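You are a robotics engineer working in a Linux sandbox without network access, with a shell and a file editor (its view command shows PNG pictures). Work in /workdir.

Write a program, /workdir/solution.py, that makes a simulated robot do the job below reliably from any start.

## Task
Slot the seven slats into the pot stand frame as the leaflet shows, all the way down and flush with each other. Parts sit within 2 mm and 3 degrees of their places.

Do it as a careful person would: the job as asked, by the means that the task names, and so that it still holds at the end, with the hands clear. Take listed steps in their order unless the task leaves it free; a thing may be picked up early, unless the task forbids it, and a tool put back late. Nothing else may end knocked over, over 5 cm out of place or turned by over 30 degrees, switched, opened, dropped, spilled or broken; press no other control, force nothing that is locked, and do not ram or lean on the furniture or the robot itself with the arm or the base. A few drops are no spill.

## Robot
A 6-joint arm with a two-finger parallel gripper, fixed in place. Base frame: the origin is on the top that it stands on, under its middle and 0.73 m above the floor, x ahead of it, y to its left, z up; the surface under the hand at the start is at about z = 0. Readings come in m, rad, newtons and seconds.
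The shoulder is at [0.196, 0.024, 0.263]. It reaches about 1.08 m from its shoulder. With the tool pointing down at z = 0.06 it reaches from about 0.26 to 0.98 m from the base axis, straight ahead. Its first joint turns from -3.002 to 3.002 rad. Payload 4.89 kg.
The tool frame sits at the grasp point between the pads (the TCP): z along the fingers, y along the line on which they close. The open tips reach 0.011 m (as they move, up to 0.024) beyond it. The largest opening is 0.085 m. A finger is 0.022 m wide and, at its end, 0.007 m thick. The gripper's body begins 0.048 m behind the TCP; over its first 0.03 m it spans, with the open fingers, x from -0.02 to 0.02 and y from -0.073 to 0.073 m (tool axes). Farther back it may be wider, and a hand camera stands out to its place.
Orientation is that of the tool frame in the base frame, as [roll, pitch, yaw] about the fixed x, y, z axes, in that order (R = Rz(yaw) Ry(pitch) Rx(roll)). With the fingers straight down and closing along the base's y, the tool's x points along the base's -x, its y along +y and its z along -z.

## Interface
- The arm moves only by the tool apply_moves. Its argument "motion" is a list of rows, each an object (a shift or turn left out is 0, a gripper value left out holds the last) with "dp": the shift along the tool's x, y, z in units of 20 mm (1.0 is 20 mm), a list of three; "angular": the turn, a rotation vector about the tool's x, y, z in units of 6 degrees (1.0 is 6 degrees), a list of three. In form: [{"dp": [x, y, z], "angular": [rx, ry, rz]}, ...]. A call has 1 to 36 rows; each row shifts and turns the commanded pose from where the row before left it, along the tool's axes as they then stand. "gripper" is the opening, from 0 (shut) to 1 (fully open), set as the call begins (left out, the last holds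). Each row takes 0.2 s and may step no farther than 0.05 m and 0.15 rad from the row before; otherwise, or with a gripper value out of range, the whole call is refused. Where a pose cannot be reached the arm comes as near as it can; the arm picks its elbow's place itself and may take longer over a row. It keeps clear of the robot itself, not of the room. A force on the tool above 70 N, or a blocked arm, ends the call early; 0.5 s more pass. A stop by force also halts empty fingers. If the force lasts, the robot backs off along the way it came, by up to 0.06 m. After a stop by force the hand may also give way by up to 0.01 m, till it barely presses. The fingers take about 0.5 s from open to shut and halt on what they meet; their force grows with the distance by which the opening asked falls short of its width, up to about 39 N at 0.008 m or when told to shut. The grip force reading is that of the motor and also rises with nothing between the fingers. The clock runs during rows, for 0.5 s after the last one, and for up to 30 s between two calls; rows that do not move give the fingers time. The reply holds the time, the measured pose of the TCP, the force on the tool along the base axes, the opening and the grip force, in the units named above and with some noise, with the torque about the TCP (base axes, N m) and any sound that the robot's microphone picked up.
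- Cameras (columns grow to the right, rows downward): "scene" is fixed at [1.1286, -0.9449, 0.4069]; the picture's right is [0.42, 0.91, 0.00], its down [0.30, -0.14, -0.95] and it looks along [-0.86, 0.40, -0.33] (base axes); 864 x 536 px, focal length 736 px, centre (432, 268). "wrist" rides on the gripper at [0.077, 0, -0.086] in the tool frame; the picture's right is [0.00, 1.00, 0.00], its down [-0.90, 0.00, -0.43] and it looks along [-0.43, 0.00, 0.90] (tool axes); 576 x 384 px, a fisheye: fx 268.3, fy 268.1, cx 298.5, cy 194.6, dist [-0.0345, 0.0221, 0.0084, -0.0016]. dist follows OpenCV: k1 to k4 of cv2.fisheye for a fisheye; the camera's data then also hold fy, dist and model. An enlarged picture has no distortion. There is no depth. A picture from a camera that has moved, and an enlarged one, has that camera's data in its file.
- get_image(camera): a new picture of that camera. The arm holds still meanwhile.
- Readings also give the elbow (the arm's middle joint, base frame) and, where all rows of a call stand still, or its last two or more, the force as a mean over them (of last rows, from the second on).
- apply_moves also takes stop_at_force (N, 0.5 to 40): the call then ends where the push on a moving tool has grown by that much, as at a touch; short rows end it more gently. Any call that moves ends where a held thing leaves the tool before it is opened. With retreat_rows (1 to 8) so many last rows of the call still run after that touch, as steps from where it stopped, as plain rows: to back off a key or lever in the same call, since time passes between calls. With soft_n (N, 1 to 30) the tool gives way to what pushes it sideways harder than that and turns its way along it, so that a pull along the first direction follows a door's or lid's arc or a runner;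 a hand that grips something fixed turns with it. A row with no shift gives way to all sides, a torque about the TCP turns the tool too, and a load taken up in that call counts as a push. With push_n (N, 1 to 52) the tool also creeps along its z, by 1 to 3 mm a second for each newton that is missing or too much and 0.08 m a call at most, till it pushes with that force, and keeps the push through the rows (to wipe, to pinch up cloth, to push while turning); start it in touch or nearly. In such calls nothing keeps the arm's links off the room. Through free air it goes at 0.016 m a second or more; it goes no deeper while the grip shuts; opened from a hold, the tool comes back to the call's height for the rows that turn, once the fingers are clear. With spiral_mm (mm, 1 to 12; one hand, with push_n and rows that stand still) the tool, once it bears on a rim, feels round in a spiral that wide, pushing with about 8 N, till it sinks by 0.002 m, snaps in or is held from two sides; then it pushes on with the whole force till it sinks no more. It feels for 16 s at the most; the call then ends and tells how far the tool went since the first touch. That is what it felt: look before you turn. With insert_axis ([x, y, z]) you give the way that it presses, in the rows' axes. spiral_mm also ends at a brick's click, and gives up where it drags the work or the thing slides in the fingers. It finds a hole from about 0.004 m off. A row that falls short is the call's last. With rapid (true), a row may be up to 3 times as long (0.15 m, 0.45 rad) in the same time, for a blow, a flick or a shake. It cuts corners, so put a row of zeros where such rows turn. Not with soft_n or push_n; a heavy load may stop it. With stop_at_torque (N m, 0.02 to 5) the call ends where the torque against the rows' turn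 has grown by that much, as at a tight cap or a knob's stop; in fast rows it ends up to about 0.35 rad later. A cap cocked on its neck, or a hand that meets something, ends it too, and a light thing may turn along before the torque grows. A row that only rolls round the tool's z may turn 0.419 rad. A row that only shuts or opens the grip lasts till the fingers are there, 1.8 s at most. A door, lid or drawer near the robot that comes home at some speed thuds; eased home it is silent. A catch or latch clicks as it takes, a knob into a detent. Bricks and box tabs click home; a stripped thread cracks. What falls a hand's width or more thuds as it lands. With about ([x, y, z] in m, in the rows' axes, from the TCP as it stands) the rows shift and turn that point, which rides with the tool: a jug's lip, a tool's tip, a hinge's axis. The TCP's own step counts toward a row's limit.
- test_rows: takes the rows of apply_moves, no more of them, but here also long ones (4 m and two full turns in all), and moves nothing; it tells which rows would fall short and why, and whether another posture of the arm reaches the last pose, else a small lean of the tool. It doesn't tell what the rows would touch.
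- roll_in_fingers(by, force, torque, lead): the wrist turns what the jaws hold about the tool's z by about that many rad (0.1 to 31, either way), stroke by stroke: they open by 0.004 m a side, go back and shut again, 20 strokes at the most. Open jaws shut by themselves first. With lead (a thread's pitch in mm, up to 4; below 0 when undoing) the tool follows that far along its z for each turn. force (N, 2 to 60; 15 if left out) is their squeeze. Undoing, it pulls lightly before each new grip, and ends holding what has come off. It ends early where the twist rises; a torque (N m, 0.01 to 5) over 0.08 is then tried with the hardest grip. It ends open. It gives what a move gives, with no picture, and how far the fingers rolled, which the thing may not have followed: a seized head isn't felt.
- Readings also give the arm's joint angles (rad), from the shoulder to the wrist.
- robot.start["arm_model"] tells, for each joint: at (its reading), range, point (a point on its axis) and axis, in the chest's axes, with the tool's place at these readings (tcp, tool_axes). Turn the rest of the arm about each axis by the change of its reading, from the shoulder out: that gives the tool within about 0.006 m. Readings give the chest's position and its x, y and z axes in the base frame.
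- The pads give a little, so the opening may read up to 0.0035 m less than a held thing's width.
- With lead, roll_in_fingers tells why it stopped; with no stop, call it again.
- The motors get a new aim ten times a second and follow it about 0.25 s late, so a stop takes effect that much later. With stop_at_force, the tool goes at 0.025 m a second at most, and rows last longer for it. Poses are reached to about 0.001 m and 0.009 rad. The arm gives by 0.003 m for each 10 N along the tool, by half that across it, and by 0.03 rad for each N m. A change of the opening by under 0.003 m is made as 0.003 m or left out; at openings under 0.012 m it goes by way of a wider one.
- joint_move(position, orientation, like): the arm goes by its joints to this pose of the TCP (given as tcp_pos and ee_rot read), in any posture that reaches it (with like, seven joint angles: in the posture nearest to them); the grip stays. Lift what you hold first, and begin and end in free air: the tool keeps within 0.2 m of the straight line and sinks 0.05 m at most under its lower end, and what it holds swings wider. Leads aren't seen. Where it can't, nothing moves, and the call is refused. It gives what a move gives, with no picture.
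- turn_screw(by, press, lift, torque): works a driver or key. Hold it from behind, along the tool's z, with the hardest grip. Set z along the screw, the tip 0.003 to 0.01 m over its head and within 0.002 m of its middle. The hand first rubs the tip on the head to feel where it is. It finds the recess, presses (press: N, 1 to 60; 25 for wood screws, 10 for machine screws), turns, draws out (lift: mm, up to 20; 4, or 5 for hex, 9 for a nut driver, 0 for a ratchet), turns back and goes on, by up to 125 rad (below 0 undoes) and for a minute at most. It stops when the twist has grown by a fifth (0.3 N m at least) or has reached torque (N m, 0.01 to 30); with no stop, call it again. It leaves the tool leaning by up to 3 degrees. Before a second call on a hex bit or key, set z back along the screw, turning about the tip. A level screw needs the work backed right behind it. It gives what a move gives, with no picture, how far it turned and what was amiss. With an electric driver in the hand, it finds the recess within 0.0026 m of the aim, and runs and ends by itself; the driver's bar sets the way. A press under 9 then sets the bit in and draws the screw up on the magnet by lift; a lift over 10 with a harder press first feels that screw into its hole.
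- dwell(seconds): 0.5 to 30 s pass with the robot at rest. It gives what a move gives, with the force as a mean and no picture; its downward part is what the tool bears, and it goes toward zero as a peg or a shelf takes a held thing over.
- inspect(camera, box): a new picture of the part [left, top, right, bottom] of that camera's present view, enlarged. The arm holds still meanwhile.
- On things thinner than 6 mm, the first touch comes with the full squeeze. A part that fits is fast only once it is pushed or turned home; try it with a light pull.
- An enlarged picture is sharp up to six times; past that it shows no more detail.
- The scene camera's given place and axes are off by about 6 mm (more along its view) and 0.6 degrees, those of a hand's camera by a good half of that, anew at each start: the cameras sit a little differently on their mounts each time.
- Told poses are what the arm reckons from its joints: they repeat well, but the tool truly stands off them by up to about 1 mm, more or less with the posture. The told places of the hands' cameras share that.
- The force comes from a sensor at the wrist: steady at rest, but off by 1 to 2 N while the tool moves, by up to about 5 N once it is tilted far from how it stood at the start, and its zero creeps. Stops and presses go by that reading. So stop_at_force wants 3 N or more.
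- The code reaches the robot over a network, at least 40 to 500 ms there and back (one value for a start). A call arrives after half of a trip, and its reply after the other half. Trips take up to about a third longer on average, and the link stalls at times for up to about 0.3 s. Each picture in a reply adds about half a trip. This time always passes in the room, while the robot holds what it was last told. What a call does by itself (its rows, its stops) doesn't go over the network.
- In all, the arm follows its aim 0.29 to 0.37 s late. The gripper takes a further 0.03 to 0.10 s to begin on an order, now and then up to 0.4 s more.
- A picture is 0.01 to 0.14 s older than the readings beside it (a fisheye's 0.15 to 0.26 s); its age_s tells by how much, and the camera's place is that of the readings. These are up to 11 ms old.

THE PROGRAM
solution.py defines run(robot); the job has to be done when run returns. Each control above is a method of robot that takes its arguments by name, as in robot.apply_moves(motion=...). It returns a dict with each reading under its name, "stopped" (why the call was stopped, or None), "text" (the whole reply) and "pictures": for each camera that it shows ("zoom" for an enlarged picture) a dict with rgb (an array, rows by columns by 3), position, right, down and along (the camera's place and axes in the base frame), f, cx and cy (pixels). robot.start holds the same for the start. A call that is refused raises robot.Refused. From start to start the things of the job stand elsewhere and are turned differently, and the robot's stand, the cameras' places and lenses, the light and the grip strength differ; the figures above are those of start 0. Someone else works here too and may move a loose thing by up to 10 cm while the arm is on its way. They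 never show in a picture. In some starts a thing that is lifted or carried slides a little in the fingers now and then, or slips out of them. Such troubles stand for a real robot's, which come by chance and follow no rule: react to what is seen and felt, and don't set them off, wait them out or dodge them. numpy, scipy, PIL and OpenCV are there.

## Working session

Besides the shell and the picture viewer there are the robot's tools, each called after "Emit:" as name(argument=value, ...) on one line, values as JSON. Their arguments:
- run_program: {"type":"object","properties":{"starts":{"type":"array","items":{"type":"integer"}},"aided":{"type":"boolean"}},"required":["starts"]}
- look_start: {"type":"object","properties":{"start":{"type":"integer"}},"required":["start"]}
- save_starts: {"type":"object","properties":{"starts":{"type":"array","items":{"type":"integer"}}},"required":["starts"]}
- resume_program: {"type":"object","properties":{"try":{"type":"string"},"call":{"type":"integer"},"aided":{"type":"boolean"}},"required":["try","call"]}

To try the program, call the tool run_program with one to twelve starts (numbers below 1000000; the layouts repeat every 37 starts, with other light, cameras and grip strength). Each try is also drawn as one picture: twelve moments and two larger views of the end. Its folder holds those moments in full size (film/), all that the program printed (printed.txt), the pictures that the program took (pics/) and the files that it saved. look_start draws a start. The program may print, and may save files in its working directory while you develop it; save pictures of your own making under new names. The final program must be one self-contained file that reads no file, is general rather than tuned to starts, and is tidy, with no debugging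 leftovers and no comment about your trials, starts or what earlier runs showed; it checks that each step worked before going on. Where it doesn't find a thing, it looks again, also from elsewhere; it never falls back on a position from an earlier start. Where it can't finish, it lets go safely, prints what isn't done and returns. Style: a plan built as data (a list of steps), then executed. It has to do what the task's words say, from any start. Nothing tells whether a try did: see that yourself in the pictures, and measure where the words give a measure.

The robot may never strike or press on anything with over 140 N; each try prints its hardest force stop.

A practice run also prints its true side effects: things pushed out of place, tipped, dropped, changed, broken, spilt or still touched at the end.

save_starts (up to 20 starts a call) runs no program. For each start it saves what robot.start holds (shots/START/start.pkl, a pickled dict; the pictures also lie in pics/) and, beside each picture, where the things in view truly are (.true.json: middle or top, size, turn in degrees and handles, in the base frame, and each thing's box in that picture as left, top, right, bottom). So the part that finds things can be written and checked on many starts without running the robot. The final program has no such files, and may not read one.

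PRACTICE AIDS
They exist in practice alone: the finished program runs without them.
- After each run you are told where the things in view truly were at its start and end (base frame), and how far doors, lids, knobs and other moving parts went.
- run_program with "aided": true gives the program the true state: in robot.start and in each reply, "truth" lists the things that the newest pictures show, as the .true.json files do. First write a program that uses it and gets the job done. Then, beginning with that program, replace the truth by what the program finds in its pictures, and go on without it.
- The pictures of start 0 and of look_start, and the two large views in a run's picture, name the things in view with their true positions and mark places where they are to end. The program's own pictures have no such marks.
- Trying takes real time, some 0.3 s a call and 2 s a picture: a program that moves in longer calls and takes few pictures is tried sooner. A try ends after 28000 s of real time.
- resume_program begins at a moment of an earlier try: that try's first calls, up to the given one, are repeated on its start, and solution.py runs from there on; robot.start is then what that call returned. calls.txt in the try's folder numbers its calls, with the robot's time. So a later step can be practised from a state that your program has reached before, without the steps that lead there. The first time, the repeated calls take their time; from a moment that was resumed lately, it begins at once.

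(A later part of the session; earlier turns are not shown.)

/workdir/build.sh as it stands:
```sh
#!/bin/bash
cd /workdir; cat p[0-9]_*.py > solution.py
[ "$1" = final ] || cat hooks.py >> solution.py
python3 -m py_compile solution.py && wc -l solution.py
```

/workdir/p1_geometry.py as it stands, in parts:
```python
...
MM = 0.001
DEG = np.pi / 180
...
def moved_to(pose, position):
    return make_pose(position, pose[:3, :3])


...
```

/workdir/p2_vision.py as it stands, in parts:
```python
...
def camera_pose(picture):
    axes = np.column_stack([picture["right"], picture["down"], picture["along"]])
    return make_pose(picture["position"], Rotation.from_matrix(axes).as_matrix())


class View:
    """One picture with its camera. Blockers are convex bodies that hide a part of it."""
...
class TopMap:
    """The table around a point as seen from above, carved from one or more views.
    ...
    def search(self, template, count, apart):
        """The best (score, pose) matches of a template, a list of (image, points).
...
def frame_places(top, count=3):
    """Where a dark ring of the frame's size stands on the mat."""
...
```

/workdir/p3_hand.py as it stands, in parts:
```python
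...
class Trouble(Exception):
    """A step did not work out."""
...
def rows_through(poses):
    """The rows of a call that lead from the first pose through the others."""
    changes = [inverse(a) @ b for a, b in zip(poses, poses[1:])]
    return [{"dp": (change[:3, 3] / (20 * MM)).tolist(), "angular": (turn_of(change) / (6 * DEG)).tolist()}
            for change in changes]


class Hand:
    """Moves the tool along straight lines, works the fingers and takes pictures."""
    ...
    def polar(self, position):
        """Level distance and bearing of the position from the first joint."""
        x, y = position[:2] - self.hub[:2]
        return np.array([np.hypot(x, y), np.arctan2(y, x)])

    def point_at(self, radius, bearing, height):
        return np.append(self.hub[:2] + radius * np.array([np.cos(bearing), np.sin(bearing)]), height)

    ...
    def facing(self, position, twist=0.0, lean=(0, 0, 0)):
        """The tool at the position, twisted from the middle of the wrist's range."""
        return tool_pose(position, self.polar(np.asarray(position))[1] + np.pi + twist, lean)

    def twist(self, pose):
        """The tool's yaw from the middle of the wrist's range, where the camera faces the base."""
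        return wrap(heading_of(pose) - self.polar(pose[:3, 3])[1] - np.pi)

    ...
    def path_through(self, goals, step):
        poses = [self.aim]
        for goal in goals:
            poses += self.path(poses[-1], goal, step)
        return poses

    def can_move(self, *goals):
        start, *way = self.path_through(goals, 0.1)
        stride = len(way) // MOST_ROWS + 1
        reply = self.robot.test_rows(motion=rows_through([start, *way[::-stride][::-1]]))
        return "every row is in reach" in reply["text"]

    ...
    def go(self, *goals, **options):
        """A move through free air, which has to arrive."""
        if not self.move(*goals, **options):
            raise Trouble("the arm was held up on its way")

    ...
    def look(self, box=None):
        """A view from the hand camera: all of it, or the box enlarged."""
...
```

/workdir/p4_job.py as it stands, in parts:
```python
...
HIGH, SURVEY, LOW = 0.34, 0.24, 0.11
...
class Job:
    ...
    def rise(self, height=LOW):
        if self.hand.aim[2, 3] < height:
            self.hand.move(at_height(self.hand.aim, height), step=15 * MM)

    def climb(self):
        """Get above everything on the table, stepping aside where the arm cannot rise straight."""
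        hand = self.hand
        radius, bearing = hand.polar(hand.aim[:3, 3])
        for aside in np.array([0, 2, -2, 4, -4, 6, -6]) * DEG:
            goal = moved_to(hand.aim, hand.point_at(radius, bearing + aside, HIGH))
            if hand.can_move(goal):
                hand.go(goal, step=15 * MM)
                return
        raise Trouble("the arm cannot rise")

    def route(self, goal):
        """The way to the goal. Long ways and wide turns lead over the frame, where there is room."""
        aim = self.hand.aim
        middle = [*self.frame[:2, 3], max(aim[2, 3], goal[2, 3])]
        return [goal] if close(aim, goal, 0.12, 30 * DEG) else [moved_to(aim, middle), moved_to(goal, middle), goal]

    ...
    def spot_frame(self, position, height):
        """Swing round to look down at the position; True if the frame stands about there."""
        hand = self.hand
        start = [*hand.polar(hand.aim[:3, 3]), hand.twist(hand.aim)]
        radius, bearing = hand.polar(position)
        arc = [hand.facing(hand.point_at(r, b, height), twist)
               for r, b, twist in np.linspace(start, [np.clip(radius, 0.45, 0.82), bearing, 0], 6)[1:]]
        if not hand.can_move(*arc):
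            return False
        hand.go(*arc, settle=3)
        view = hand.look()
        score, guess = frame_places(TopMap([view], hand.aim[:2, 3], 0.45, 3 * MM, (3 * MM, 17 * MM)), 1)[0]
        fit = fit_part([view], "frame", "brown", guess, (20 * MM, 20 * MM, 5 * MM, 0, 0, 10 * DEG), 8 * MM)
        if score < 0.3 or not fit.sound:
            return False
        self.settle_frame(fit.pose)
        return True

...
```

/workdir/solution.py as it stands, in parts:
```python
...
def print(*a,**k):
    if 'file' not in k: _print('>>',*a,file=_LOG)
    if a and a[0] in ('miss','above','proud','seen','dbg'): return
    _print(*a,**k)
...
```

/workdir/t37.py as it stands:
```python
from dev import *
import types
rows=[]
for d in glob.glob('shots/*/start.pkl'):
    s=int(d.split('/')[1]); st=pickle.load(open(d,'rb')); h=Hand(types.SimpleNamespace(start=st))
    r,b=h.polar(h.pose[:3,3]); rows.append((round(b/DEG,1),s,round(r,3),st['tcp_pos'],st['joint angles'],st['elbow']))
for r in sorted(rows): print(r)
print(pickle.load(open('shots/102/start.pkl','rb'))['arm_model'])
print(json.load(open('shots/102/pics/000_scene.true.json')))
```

Emit:
save_starts(starts=[1060,1061,1062,1063,1064,1065,1066,1067,1068,1069,1070,1071,1072,1073,1074,1075,1076,1077,1078,1079])

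```text
shots/1060: start.pkl, pics/000_scene.true.json, pics/000_wrist.true.json
shots/1061: start.pkl, pics/000_scene.true.json, pics/000_wrist.true.json
shots/1062: start.pkl, pics/000_scene.true.json, pics/000_wrist.true.json
shots/1063: start.pkl, pics/000_scene.true.json, pics/000_wrist.true.json
shots/1064: start.pkl, pics/000_scene.true.json, pics/000_wrist.true.json
shots/1065: start.pkl, pics/000_scene.true.json, pics/000_wrist.true.json
shots/1066: start.pkl, pics/000_scene.true.json, pics/000_wrist.true.json
shots/1067: start.pkl, pics/000_scene.true.json, pics/000_wrist.true.json
shots/1068: start.pkl, pics/000_scene.true.json, pics/000_wrist.true.json
shots/1069: start.pkl, pics/000_scene.true.json, pics/000_wrist.true.json
shots/1070: start.pkl, pics/000_scene.true.json, pics/000_wrist.true.json
shots/1071: start.pkl, pics/000_scene.true.json, pics/000_wrist.true.json
shots/1072: start.pkl, pics/000_scene.true.json, pics/000_wrist.true.json
shots/1073: start.pkl, pics/000_scene.true.json, pics/000_wrist.true.json
shots/1074: start.pkl, pics/000_scene.true.json, pics/000_wrist.true.json
shots/1075: start.pkl, pics/000_scene.true.json, pics/000_wrist.true.json
shots/1076: start.pkl, pics/000_scene.true.json, pics/000_wrist.true.json
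shots/1077: start.pkl, pics/000_scene.true.json, pics/000_wrist.true.json
shots/1078: start.pkl, pics/000_scene.true.json, pics/000_wrist.true.json
shots/1079: start.pkl, pics/000_scene.true.json, pics/000_wrist.true.json
```

Emit:
save_starts(starts=[1080,1081,1082,1083,1084,1085,1086,1087,1088,1089,1090,1091,1092,1093,1094,1095,1096,1097,1098,1099])

```text
shots/1080: start.pkl, pics/000_scene.true.json, pics/000_wrist.true.json
shots/1081: start.pkl, pics/000_scene.true.json, pics/000_wrist.true.json
shots/1082: start.pkl, pics/000_scene.true.json, pics/000_wrist.true.json
shots/1083: start.pkl, pics/000_scene.true.json, pics/000_wrist.true.json
shots/1084: start.pkl, pics/000_scene.true.json, pics/000_wrist.true.json
shots/1085: start.pkl, pics/000_scene.true.json, pics/000_wrist.true.json
shots/1086: start.pkl, pics/000_scene.true.json, pics/000_wrist.true.json
shots/1087: start.pkl, pics/000_scene.true.json, pics/000_wrist.true.json
shots/1088: start.pkl, pics/000_scene.true.json, pics/000_wrist.true.json
shots/1089: start.pkl, pics/000_scene.true.json, pics/000_wrist.true.json
shots/1090: start.pkl, pics/000_scene.true.json, pics/000_wrist.true.json
shots/1091: start.pkl, pics/000_scene.true.json, pics/000_wrist.true.json
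shots/1092: start.pkl, pics/000_scene.true.json, pics/000_wrist.true.json
shots/1093: start.pkl, pics/000_scene.true.json, pics/000_wrist.true.json
shots/1094: start.pkl, pics/000_scene.true.json, pics/000_wrist.true.json
shots/1095: start.pkl, pics/000_scene.true.json, pics/000_wrist.true.json
shots/1096: start.pkl, pics/000_scene.true.json, pics/000_wrist.true.json
shots/1097: start.pkl, pics/000_scene.true.json, pics/000_wrist.true.json
shots/1098: start.pkl, pics/000_scene.true.json, pics/000_wrist.true.json
shots/1099: start.pkl, pics/000_scene.true.json, pics/000_wrist.true.json
```

```bash
cd /workdir && sed -i 's/rows.append((round(b\/DEG,1),s,round(r,3),/rows.append((float(round(b\/DEG,1)),s,float(round(r,3)),st["ee_rot"],/; /arm_model/d; /true.json/d' t37.py && python3 t37.py | awk -F'[(,]' '$2<-88 || $2>-20' ; python3 t37.py | wc -l; grep "^  test\|climb\|spot_frame z" runs/019_start21/log.txt | head -12 | cut -c1-220
```

```text
(-117.4, 102, 0.802, [3.141, 0.0, 3.14], [-0.3086, -0.7124, 0.4308], [-2.217, 0.859, 0.0, 0.368, 1.227, 1.571, -2.215], [-0.128, -0.261, 0.541])
(-115.8, 1055, 0.8, [3.142, 0.0, 3.141], [-0.2885, -0.7201, 0.4315], [-2.19, 0.848, 0.0, 0.386, 1.234, 1.571, -2.19], [-0.1191, -0.2641, 0.5439])
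(-115.6, 1076, 0.8, [-3.142, 0.002, 3.14], [-0.2852, -0.7214, 0.4309], [-2.185, 0.846, 0.0, 0.389, 1.234, 1.571, -2.185], [-0.1179, -0.2641, 0.544])
(-111.1, 21, 0.796, [-3.139, -0.002, -3.141], [-0.2264, -0.7425, 0.2219], [-2.108, 0.796, 0.0, 1.023, 1.822, 1.573, -2.108], [-0.0889, -0.265, 0.56])
(-109.8, 1077, 0.794, [-3.14, -0.002, 3.141], [-0.209, -0.7474, 0.2209], [-2.086, 0.794, 0.0, 1.03, 1.826, 1.571, -2.086], [-0.083, -0.267, 0.5609])
(-109.7, 1040, 0.794, [-3.141, -0.002, 3.142], [-0.2084, -0.7474, 0.2205], [-2.084, 0.794, 0.0, 1.031, 1.826, 1.571, -2.086], [-0.0831, -0.267, 0.561])
(-108.4, 18, 0.793, [-3.141, 0.002, -3.142], [-0.1899, -0.7522, 0.3498], [-2.061, 0.75, 0.0, 0.775, 1.524, 1.571, -2.061], [-0.0701, -0.2591, 0.5741])
(-108.1, 1003, 0.792, [-3.142, 0.0, -3.142], [-0.1861, -0.7531, 0.3383], [-2.056, 0.749, 0.0, 0.808, 1.555, 1.571, -2.056], [-0.069, -0.259, 0.5752])
(-107.5, 1078, 0.792, [3.141, 0.0, 3.142], [-0.1783, -0.7552, 0.351], [-2.047, 0.749, 0.0, 0.775, 1.522, 1.571, -2.046], [-0.0661, -0.2598, 0.574])
(-107.0, 1060, 0.792, [-3.14, 0.0, 3.141], [-0.1715, -0.757, 0.3111], [-2.037, 0.745, 0.0, 0.881, 1.628, 1.571, -2.037], [-0.0639, -0.2611, 0.5751])
(-106.8, 1062, 0.791, [-3.141, 0.0, 3.141], [-0.1684, -0.7575, 0.3012], [-2.033, 0.747, 0.0, 0.904, 1.651, 1.571, -2.033], [-0.0631, -0.2619, 0.575])
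(-106.7, 1012, 0.791, [3.142, 0.0, -3.142], [-0.1678, -0.7576, 0.2651], [-2.033, 0.761, 0.0, 0.974, 1.735, 1.571, -2.033], [-0.0641, -0.2649, 0.571])
(-106.3, 1025, 0.791, [3.142, 0.0, -3.142], [-0.1619, -0.7589, 0.301], [-2.026, 0.747, 0.0, 0.906, 1.653, 1.571, -2.025], [-0.0609, -0.2621, 0.5751])
(-105.4, 22, 0.789, [3.141, 0.0, -3.141], [-0.1498, -0.7607, 0.3205], [-2.011, 0.738, 0.0, 0.871, 1.609, 1.571, -2.011], [-0.055, -0.262, 0.5768])
(-104.0, 9, 0.788, [3.141, -0.002, 3.141], [-0.1315, -0.7649, 0.2872], [-1.986, 0.744, 0.0, 0.948, 1.691, 1.573, -1.986], [-0.0501, -0.2658, 0.5759])
(-103.8, 25, 0.788, [3.142, 0.0, -3.141], [-0.1281, -0.765, 0.2791], [-1.983, 0.745, 0.0, 0.963, 1.709, 1.571, -1.983], [-0.0491, -0.2668, 0.575])
(-102.6, 19, 0.787, [3.141, 0.0, 3.142], [-0.1116, -0.7677, 0.3514], [-1.962, 0.73, 0.0, 0.805, 1.536, 1.571, -1.962], [-0.0422, -0.265, 0.5799])
(-101.1, 1005, 0.569, [3.142, -0.002, 3.14], [-0.0494, -0.5583, 0.3266], [-2.002, 0.183, 0.0, 1.677, 1.862, 1.571, -2.0], [0.034, -0.0728, 0.681])
(-100.8, 1092, 0.785, [3.141, 0.0, 3.142], [-0.0874, -0.7709, 0.3383], [-1.932, 0.723, 0.0, 0.852, 1.574, 1.571, -1.93], [-0.0329, -0.266, 0.5819])
(-100.4, 1073, 0.533, [-3.141, 0.0, -3.141], [-0.0368, -0.524, 0.3469], [-2.007, 0.086, 0.0, 1.737, 1.822, 1.571, -2.007], [0.0512, -0.036, 0.686])
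(-100.3, 1085, 0.784, [3.142, 0.0, -3.142], [-0.0806, -0.7716, 0.2949], [-1.923, 0.73, 0.0, 0.951, 1.681, 1.571, -1.923], [-0.0309, -0.268, 0.58])
(-98.9, 12, 0.53, [3.14, 0.0, 3.14], [-0.0219, -0.524, 0.2697], [-1.981, 0.145, 0.0, 1.881, 2.025, 1.571, -1.979], [0.0419, -0.0591, 0.6839])
(-97.6, 1099, 0.565, [3.141, 0.0, -3.142], [-0.0151, -0.5602, 0.3257], [-1.943, 0.175, 0.0, 1.691, 1.866, 1.571, -1.943], [0.0399, -0.0709, 0.682])
(-96.5, 1096, 0.632, [-3.141, 0.0, -3.141], [-0.012, -0.6275, 0.2483], [-1.899, 0.391, 0.0, 1.616, 2.007, 1.571, -1.899], [0.0142, -0.155, 0.6562])
(-96.0, 1053, 0.529, [3.14, 0.002, -3.141], [0.0052, -0.5262, 0.3448], [-1.93, 0.079, 0.0, 1.749, 1.826, 1.569, -1.93], [0.0551, -0.0339, 0.6871])
(-95.9, 1023, 0.643, [-3.142, 0.0, -3.142], [-0.0064, -0.6397, 0.3385], [-1.883, 0.349, 0.0, 1.431, 1.782, 1.571, -1.883], [0.0221, -0.1408, 0.6619])
(-95.6, 1027, 0.589, [-3.141, 0.0, -3.142], [0.0032, -0.5866, 0.2915], [-1.897, 0.257, 0.0, 1.681, 1.937, 1.571, -1.897], [0.0318, -0.1048, 0.674])
(-95.5, 1054, 0.608, [-3.14, -0.002, 3.141], [0.002, -0.6053, 0.2508], [-1.888, 0.335, 0.0, 1.688, 2.026, 1.573, -1.888], [0.023, -0.1351, 0.664])
(-95.4, 1021, 0.563, [-3.14, 0.0, -3.141], [0.0072, -0.5607, 0.3282], [-1.906, 0.168, 0.0, 1.693, 1.862, 1.571, -1.906], [0.0429, -0.0689, 0.682])
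(-95.2, 1037, 0.507, [-3.141, 0.0, -3.141], [0.0141, -0.5045, 0.2936], [-1.929, 0.065, 0.0, 1.904, 1.967, 1.571, -1.929], [0.0572, -0.0281, 0.6872])
(-94.8, 34, 0.466, [3.142, 0.003, 3.14], [0.0213, -0.4648, 0.2964], [-1.946, -0.037, 0.0, 1.998, 1.958, 1.569, -1.946], [0.072, 0.012, 0.6879])
(-94.7, 1071, 0.569, [-3.141, 0.0, -3.142], [0.0132, -0.5666, 0.3166], [-1.892, 0.188, 0.0, 1.698, 1.888, 1.571, -1.892], [0.0419, -0.078, 0.6808])
(-93.0, 16, 0.471, [-3.14, -0.002, 3.141], [0.0351, -0.4702, 0.2967], [-1.911, -0.026, 0.0, 1.988, 1.963, 1.573, -1.911], [0.07, 0.0079, 0.6881])
(-92.8, 1006, 0.45, [-3.14, -0.002, -3.141], [0.0381, -0.4491, 0.3062], [-1.922, -0.089, 0.0, 2.021, 1.934, 1.573, -1.922], [0.0801, 0.033, 0.6859])
(-92.7, 23, 0.575, [3.141, 0.0, 3.14], [0.0332, -0.5749, 0.3032], [-1.852, 0.215, 0.0, 1.702, 1.916, 1.571, -1.852], [0.0411, -0.0889, 0.678])
(-92.3, 1050, 0.529, [-3.139, -0.002, 3.142], [0.0391, -0.5284, 0.3129], [-1.866, 0.098, 0.0, 1.813, 1.915, 1.571, -1.868], [0.0548, -0.042, 0.6861])
(-92.2, 1038, 0.63, [3.142, 0.0, 3.14], [0.0358, -0.6297, 0.2981], [-1.824, 0.344, 0.0, 1.546, 1.89, 1.571, -1.822], [0.0308, -0.141, 0.663])
(-91.6, 1047, 0.622, [-3.14, 0.0, 3.14], [0.0422, -0.6214, 0.2537], [-1.817, 0.363, 0.0, 1.641, 2.005, 1.571, -1.817], [0.0301, -0.1479, 0.6599])
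(-91.6, 1075, 0.608, [-3.14, 0.0, 3.14], [0.0432, -0.6075, 0.2874], [-1.82, 0.302, 0.0, 1.634, 1.936, 1.569, -1.819], [0.036, -0.124, 0.6691])
(-91.3, 1045, 0.525, [3.142, 0.0, 3.141], [0.0482, -0.5251, 0.2915], [-1.852, 0.11, 0.0, 1.859, 1.969, 1.571, -1.85], [0.0539, -0.0471, 0.6851])
(-91.0, 1084, 0.473, [3.142, -0.002, -3.141], [0.0513, -0.4728, 0.2475], [-1.876, 0.037, 0.0, 2.066, 2.101, 1.573, -1.876], [0.0619, -0.0169, 0.6878])
(-89.5, 1026, 0.556, [3.141, 0.0, 3.14], [0.0648, -0.5563, 0.2543], [-1.805, 0.22, 0.0, 1.833, 2.051, 1.571, -1.805], [0.0452, -0.092, 0.6779])
(34.6, 1007, 0.435, [-3.141, 0.0, -3.141], [0.4183, 0.247, 0.2986], [0.291, -0.119, 0.0, 2.066, 1.948, 1.571, 0.291], [0.0101, -0.0081, 0.6848])
(41.9, 1019, 0.505, [3.142, 0.0, 3.141], [0.4358, 0.3375, 0.2596], [0.464, 0.098, 0.0, 1.963, 2.061, 1.573, 0.464], [0.0937, 0.025, 0.6862])
(51.1, 8, 0.407, [3.141, 0.0, 3.14], [0.3152, 0.3164, 0.3508], [0.557, -0.236, 0.0, 2.021, 1.785, 1.571, 0.557], [-0.0278, -0.0459, 0.6758])
(55.4, 1081, 0.455, [-3.141, 0.0, -3.141], [0.3186, 0.3748, 0.3067], [0.668, -0.075, 0.0, 2.005, 1.93, 1.571, 0.668], [0.0311, -0.0142, 0.687])
(57.4, 1056, 0.545, [3.141, 0.0, 3.142], [0.3534, 0.4589, 0.2675], [0.754, 0.18, 0.0, 1.845, 2.025, 1.571, 0.754], [0.11, 0.0571, 0.6812])
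(82.5, 1044, 0.619, [3.142, 0.0, 3.141], [0.1408, 0.6136, 0.299], [1.222, 0.318, 0.0, 1.58, 1.897, 1.571, 1.222], [0.0989, 0.1269, 0.6668])
(110.7, 1093, 0.603, [-3.14, -0.002, 3.142], [-0.1527, 0.5646, 0.3208], [1.707, 0.267, 0.0, 1.588, 1.854, 1.569, 1.707], [0.0379, 0.1101, 0.673])
(125.1, 20, 0.593, [3.142, 0.002, 3.142], [-0.2805, 0.485, 0.3461], [1.955, 0.227, 0.0, 1.573, 1.799, 1.573, 1.955], [0.018, 0.086, 0.6771])
138
  test would fall short: row 1 (row 1: the arm would meet the robot's body; short by 0.113 m and 0.0 rad; no clear posture reaches the last pose from here; it does with the tool turned by [0.0, 0.524, 0.0] r
  test would fall short: row 1 (row 1: the arm would meet the robot's body; short by 0.114 m and 0.0 rad; no clear posture reaches the last pose from here; it does with the tool turned by [0.0, 0.262, 0.0] r
  test would fall short: row 1 (row 1: the arm would meet the robot's body; short by 0.118 m and 0.0 rad; no clear posture reaches the last pose from here)
  test would fall short: row 1 (row 1: the arm would meet the robot's body; short by 0.112 m and 0.0 rad; another posture of the arm reaches the last pose)
  test would fall short: row 1 (row 1: the arm would meet the robot's body; short by 0.128 m and 0.0 rad; no clear posture reaches the last pose from here)
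  test every row is in reach
  #7 2.9 climb z=339.7 lean=0 err [-1.01  0.19  0.3  -0.    0.06 -0.  ] F [-0.4, 0.2, 0.2] M [-0.05, -0.05, 0.0] w 85.1  
  test every row is in reach
  #10 10.5 spot_frame z=339.8 lean=0 err [-0.68  0.83  0.2   0.02  0.11  0.18] F [-1.0, -0.1, 0.0] M [0.0, -0.15, 0.0] w 85.1  
```

```bash
cd /workdir && cat p1_geometry.py p2_vision.py p3_hand.py > solution.py && cat >> solution.py <<'E'

import re
def run(robot):
    h=Hand(robot); r0,b0=h.polar(h.aim[:3,3]); z0=h.aim[2,3]; tw=h.twist(h.aim)
    out=open('log.txt','w')
    for z in (0.2,0.24,0.28,0.31,0.34,0.38,0.43,0.48):
        line=[]
        for r in (0.45,0.55,0.65,0.72,0.76,0.8,0.83,0.86,0.89):
            P=[h.aim,h.facing(h.point_at(r0,b0+10*DEG,z0),tw),h.facing(h.point_at(r0,-90*DEG,z0),tw),h.facing(h.point_at(r,-90*DEG,z),tw)]
            bs=np.arange(-92,-132,-1.25)
            P+=[h.facing(h.point_at(r,b*DEG,z),tw) for b in bs]
            t=robot.test_rows(motion=rows_through(P))['text']
            m=re.search(r'row (\d+)',t)
            line.append('  ok   ' if not m else ('%7.1f'%bs[int(m[1])-4] if int(m[1])>3 else ' row%s  '%m[1]))
        print(z,*line,file=out)
    print(t,file=out)
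E
python3 - <<'E'
import json,pickle,numpy as np
for s in (102,1055,21,1077,1040,1012,25,9,1096,1054):
    st=pickle.load(open(f'/workdir/shots/{s}/start.pkl','rb')); T={}
    import glob
    for f in glob.glob('/workdir/shots/*/pics/*.true.json'):
        if int(f.split('/')[3])%37==s%37:
            for t in json.load(open(f))['things']:
                if t['foot_top_z'][1]>0.12: T[t['name']]=(t['centre'],t['yaw'],t['size'])
    print(s,s%37,st['tcp_pos'],T)
E
```

```text
102 28 [-0.3086, -0.7124, 0.4308] {'wiring chart': ([-0.37, -0.455, 0.133], 135.0, [0.42, 0.193, 0.265]), 'pot stand leaflet': ([0.041, -0.867, 0.133], 135.0, [0.42, 0.193, 0.265])}
1055 19 [-0.2885, -0.7201, 0.4315] {'pot stand leaflet': ([0.078, -0.913, 0.133], 135.0, [0.42, 0.193, 0.265]), 'wiring chart': ([-0.335, -0.491, 0.133], 135.0, [0.42, 0.193, 0.265])}
21 21 [-0.2264, -0.7425, 0.2219] {'wiring chart': ([-0.335, -0.42, 0.133], 135.0, [0.42, 0.193, 0.265]), 'pot stand leaflet': ([0.094, -0.862, 0.133], 135.0, [0.42, 0.193, 0.265])}
1077 4 [-0.209, -0.7474, 0.2209] {'pot stand leaflet': ([0.062, -0.795, 0.133], 140.0, [0.42, 0.193, 0.265]), 'wiring chart': ([-0.3, -0.455, 0.133], 135.0, [0.42, 0.193, 0.265])}
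1040 4 [-0.2084, -0.7474, 0.2205] {'pot stand leaflet': ([0.062, -0.795, 0.133], 140.0, [0.42, 0.193, 0.265]), 'wiring chart': ([-0.3, -0.455, 0.133], 135.0, [0.42, 0.193, 0.265])}
1012 13 [-0.1678, -0.7576, 0.2651] {'wiring chart': ([-0.229, -0.526, 0.133], 135.0, [0.42, 0.193, 0.265])}
25 25 [-0.1281, -0.765, 0.2791] {'pot stand leaflet': ([0.168, -0.84, 0.133], 136.0, [0.42, 0.193, 0.265]), 'wiring chart': ([-0.264, -0.42, 0.133], 135.0, [0.42, 0.193, 0.265])}
9 9 [-0.1315, -0.7649, 0.2872] {'pot stand leaflet': ([0.143, -0.792, 0.133], 134.0, [0.42, 0.193, 0.265]), 'wiring chart': ([-0.229, -0.455, 0.133], 135.0, [0.42, 0.193, 0.265])}
1096 23 [-0.012, -0.6275, 0.2483] {'wiring chart': ([-0.264, -0.49, 0.133], 135.0, [0.42, 0.193, 0.265]), 'pot stand leaflet': ([0.176, -0.854, 0.133], 138.0, [0.42, 0.193, 0.265])}
1054 18 [0.002, -0.6053, 0.2508] {'pot stand leaflet': ([0.094, -0.847, 0.133], 136.0, [0.42, 0.193, 0.265]), 'wiring chart': ([-0.3, -0.455, 0.133], 135.0, [0.42, 0.193, 0.265])}
```

Emit:
run_program(starts=[102], aided=true)

```text
start 102: the program ran to its end; ended at 7 s after 72 calls; force stops 0; side effects: none; picture: runs/037_start102/film.png
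truly, at the start (base frame, m): pot stand frame middle [0.223, -0.725, 0.01], turned 50.0 degrees; long pale slat middle [0.359, -0.831, 0.01], turned -121.0 degrees; long red slat middle [0.336, -0.782, 0.01], turned -135.0 degrees; long pale slat middle [0.325, -0.629, 0.01], turned -40.0 degrees; short red slat middle [0.046, -0.602, 0.01], turned -42.0 degrees; short pale slat middle [0.196, -0.553, 0.01], turned -137.0 degrees; short pale slat middle [0.441, -0.576, 0.01], turned -84.0 degrees; short red slat middle [0.398, -0.632, 0.01], turned -46.0 degrees; wiring chart middle [-0.37, -0.455, 0.133], turned 135.0 degrees
truly, at the end (base frame, m): pot stand frame middle [0.223, -0.725, 0.01], turned 50.0 degrees; long pale slat middle [0.359, -0.831, 0.01], turned -121.0 degrees; long red slat middle [0.336, -0.782, 0.01], turned -135.0 degrees; long pale slat middle [0.325, -0.629, 0.01], turned -40.0 degrees; short red slat middle [0.046, -0.602, 0.01], turned -42.0 degrees; short pale slat middle [0.196, -0.553, 0.01], turned -137.0 degrees; short pale slat middle [0.441, -0.576, 0.01], turned -84.0 degrees; short red slat middle [0.398, -0.632, 0.01], turned -46.0 degrees; wiring chart middle [-0.37, -0.455, 0.133], turned 135.0 degrees
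```

```bash
cd /workdir && cat $(ls -d runs/*_start102 | tail -1)/log.txt
```

```text
0.2   -98.2   -98.2  -100.8  -104.5  -108.2  -114.5   ok      ok      ok   
0.24   -97.0  -102.0   -99.5  -103.2  -107.0  -112.0   ok      ok      ok   
0.28   -95.8  -102.0   -98.2  -103.2  -105.8  -110.8  -122.0   ok     row3  
0.31   -95.8  -102.0   -98.2  -103.2  -105.8  -110.8  -123.2   ok     row3  
0.34   -95.8  -102.0   -98.2  -103.2  -104.5  -110.8   ok      ok     row3  
0.38   -95.8  -102.0   -98.2  -102.0  -104.5  -112.0   ok     row3    row3  
0.43   -95.8  -102.0   -98.2  -102.0  -105.8  -115.8  row3    row3    row3  
0.48   -95.8  -102.0   -98.2  -103.2  -108.2  row3    row3    row3    row3  
would fall short: row 3, 4, 5, 6, 7, 8, 9, 10, 11, 12, 13, 14, 15, 16, 17, 18, 19, 20, 21, 22, 23, 24, 25, 26, 27, 28, 29, 30, 31, 32, 33, 34, 35 (row 3: joint 3 at its end (1 is at the shoulder); short by 0.086 m and 0.0 rad; no clear posture reaches the last pose from here)
```

```bash
cd /workdir && python3 - <<'E'
import json,glob,numpy as np
T={}
for f in glob.glob('/workdir/shots/*/pics/*.true.json'):
    for t in json.load(open(f))['things']:
        if t['foot_top_z'][1]>0.1:
            c=t['centre']; T.setdefault(t['name'],[]).append((np.hypot(c[0]-.06,c[1]),np.degrees(np.arctan2(c[1],c[0]-.06)),t['foot_top_z'][1]))
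for n,v in T.items():
    v=np.array(v); print(n,len(v),'r',v[:,0].min().round(2),v[:,0].max().round(2),'b',v[:,1].min().round(),v[:,1].max().round(),'top',v[:,2].max())
E
python3 - <<'E'
import cv2,numpy as np
ims=[cv2.imread(f'/workdir/shots/{s}/pics/000_wrist.png') for s in (20,1093,1044,1056,1019,1007)]
cv2.imwrite('/workdir/viz/a.png',np.vstack([np.hstack(ims[:3]),np.hstack(ims[3:])]))
E
```

```text
wiring chart 92 r 0.39 0.65 b -133.0 16.0 top 0.265
pot stand leaflet 106 r 0.73 0.93 b -91.0 61.0 top 0.265
```

View /workdir/viz/a.png

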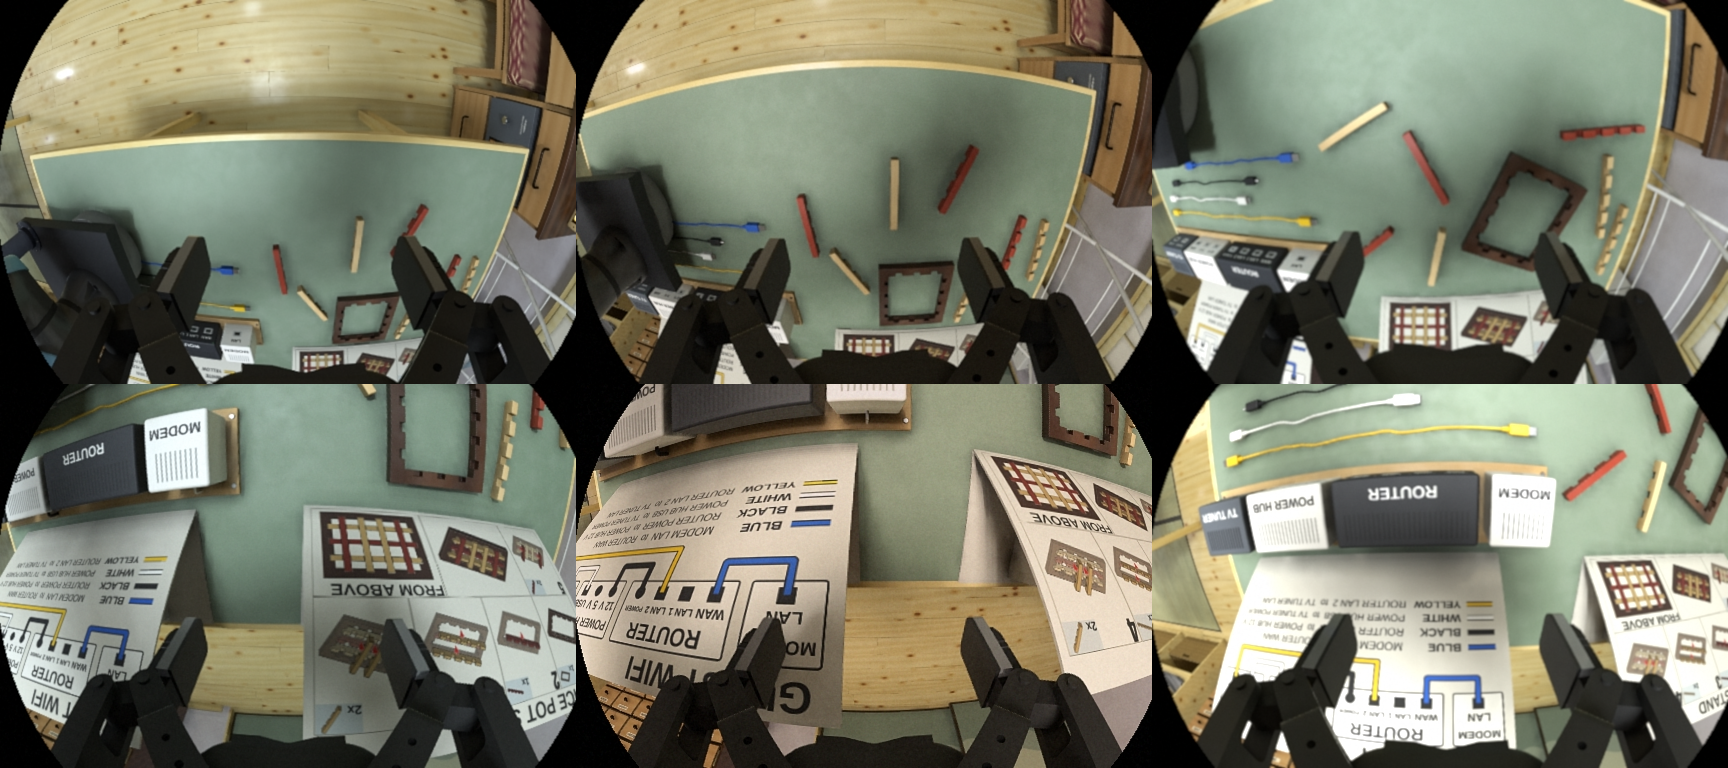

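```bash
cd /workdir && python3 - <<'E'
p=open('p4_job.py').read()
old=p[p.index('    def climb(self):'):p.index('    def route(self, goal):')]
new='''    def climb(self):
        """Get above everything on the table, by the least step outward or aside that lets the arm rise."""
        hand = self.hand
        radius, bearing = hand.polar(hand.aim[:3, 3])
        height = max(HIGH, hand.aim[2, 3])
        steps = itertools.product(np.arange(0, 81, 20) * MM, np.arange(-80, 81, 20) * MM)
        for out, aside in sorted(steps, key=np.linalg.norm):
            goal = moved_to(hand.aim, hand.point_at(radius + out, bearing + aside / radius, height))
            if hand.can_move(goal, step=15 * MM):
                hand.go(goal, step=15 * MM)
                return
        raise Trouble("the arm cannot rise")

'''
p=p.replace(old,new)
old=p[p.index('        start = [*hand.polar(hand.aim[:3, 3]), hand.twist(hand.aim)]'):p.index('        view = hand.look()\n        score, guess')]
new='''        (radius, bearing), (new_radius, new_bearing) = hand.polar(hand.aim[:3, 3]), hand.polar(position)
        way = [hand.facing(hand.point_at(radius, on_way, hand.aim[2, 3]), twist)
               for on_way, twist in np.linspace([bearing, hand.twist(hand.aim)], [new_bearing, 0], 6)[1:]]
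        way.append(hand.facing(hand.point_at(np.clip(new_radius, 0.45, 0.82), new_bearing, height)))
        if not hand.can_move(*way):
            return False
        hand.go(*way, settle=3)
'''
p=p.replace(old,new)
open('p4_job.py','w').write(p)
p=open('p3_hand.py').read()
p=p.replace('''    def can_move(self, *goals):
        start, *way = self.path_through(goals, 0.1)''','''    def can_move(self, *goals, step=0.1):
        start, *way = self.path_through(goals, step)''')
open('p3_hand.py','w').write(p)
E
cat > t38.py <<'E'
from dev import *
import types
out=[]
for d in sorted(glob.glob('shots/1[0-9][0-9][0-9]/start.pkl')):
    s=int(d.split('/')[1]); st=pickle.load(open(d,'rb')); h=Hand(types.SimpleNamespace(start=st))
    pic=st['pictures']['scene']; room=TopMap([View(pic,camera_pose(pic))],h.hub,1.1,5*MM,(3*MM,17*MM))
    P=frame_places(room)
    fr=[t for f in glob.glob(f'shots/{s%37}/pics/*.true.json') for t in json.load(open(f))['things'] if 'frame' in t['name']][0]
    e=[np.linalg.norm(p[:2,3]-fr['centre'][:2]) for _,p in P]
    out.append((round(P[0][0],2),s,s%37,[round(x[0],2) for x in P],np.round(np.array(e)*1000).tolist()))
for o in sorted(out)[:8]: print(o)
print('worst first errors'); [print(o) for o in sorted(out,key=lambda o:-o[4][0])[:5]]
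print('highest second'); [print(o) for o in sorted(out,key=lambda o:-o[3][1])[:5]]
E
timeout 570 python3 t38.py
```

```text
(0.37, 1095, 22, [0.37, 0.24, 0.22], [49.0, 259.0, 170.0])
(0.44, 1007, 8, [0.44, 0.27, 0.24], [95.0, 1367.0, 106.0])
(0.44, 1075, 2, [0.44, 0.23, 0.21], [25.0, 740.0, 933.0])
(0.47, 1062, 26, [0.47, 0.3, 0.28], [44.0, 221.0, 444.0])
(0.48, 1046, 10, [0.48, 0.25, 0.22], [30.0, 190.0, 810.0])
(0.49, 1022, 23, [0.49, 0.22, 0.2], [37.0, 850.0, 240.0])
(0.54, 1000, 1, [0.54, 0.3, 0.17], [47.0, 303.0, 475.0])
(0.54, 1039, 3, [0.54, 0.2, 0.2], [8.0, 696.0, 208.0])
worst first errors
(0.44, 1007, 8, [0.44, 0.27, 0.24], [95.0, 1367.0, 106.0])
(0.54, 1086, 13, [0.54, 0.27, 0.22], [66.0, 139.0, 1061.0])
(0.66, 1064, 28, [0.66, 0.23, 0.21], [52.0, 838.0, 1564.0])
(0.37, 1095, 22, [0.37, 0.24, 0.22], [49.0, 259.0, 170.0])
(0.55, 1027, 28, [0.55, 0.29, 0.22], [48.0, 324.0, 896.0])
highest second
(0.88, 1082, 9, [0.88, 0.33, 0.23], [12.0, 1962.0, 771.0])
(0.75, 1037, 1, [0.75, 0.31, 0.24], [2.0, 198.0, 690.0])
(0.54, 1000, 1, [0.54, 0.3, 0.17], [47.0, 303.0, 475.0])
(0.47, 1062, 26, [0.47, 0.3, 0.28], [44.0, 221.0, 444.0])
(0.78, 1085, 12, [0.78, 0.3, 0.23], [20.0, 395.0, 879.0])
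```

```bash
cd /workdir && ./build.sh && echo 'PLAN[:]=PLAN[:2]' >> solution.py
```

```text
1482 solution.py
```

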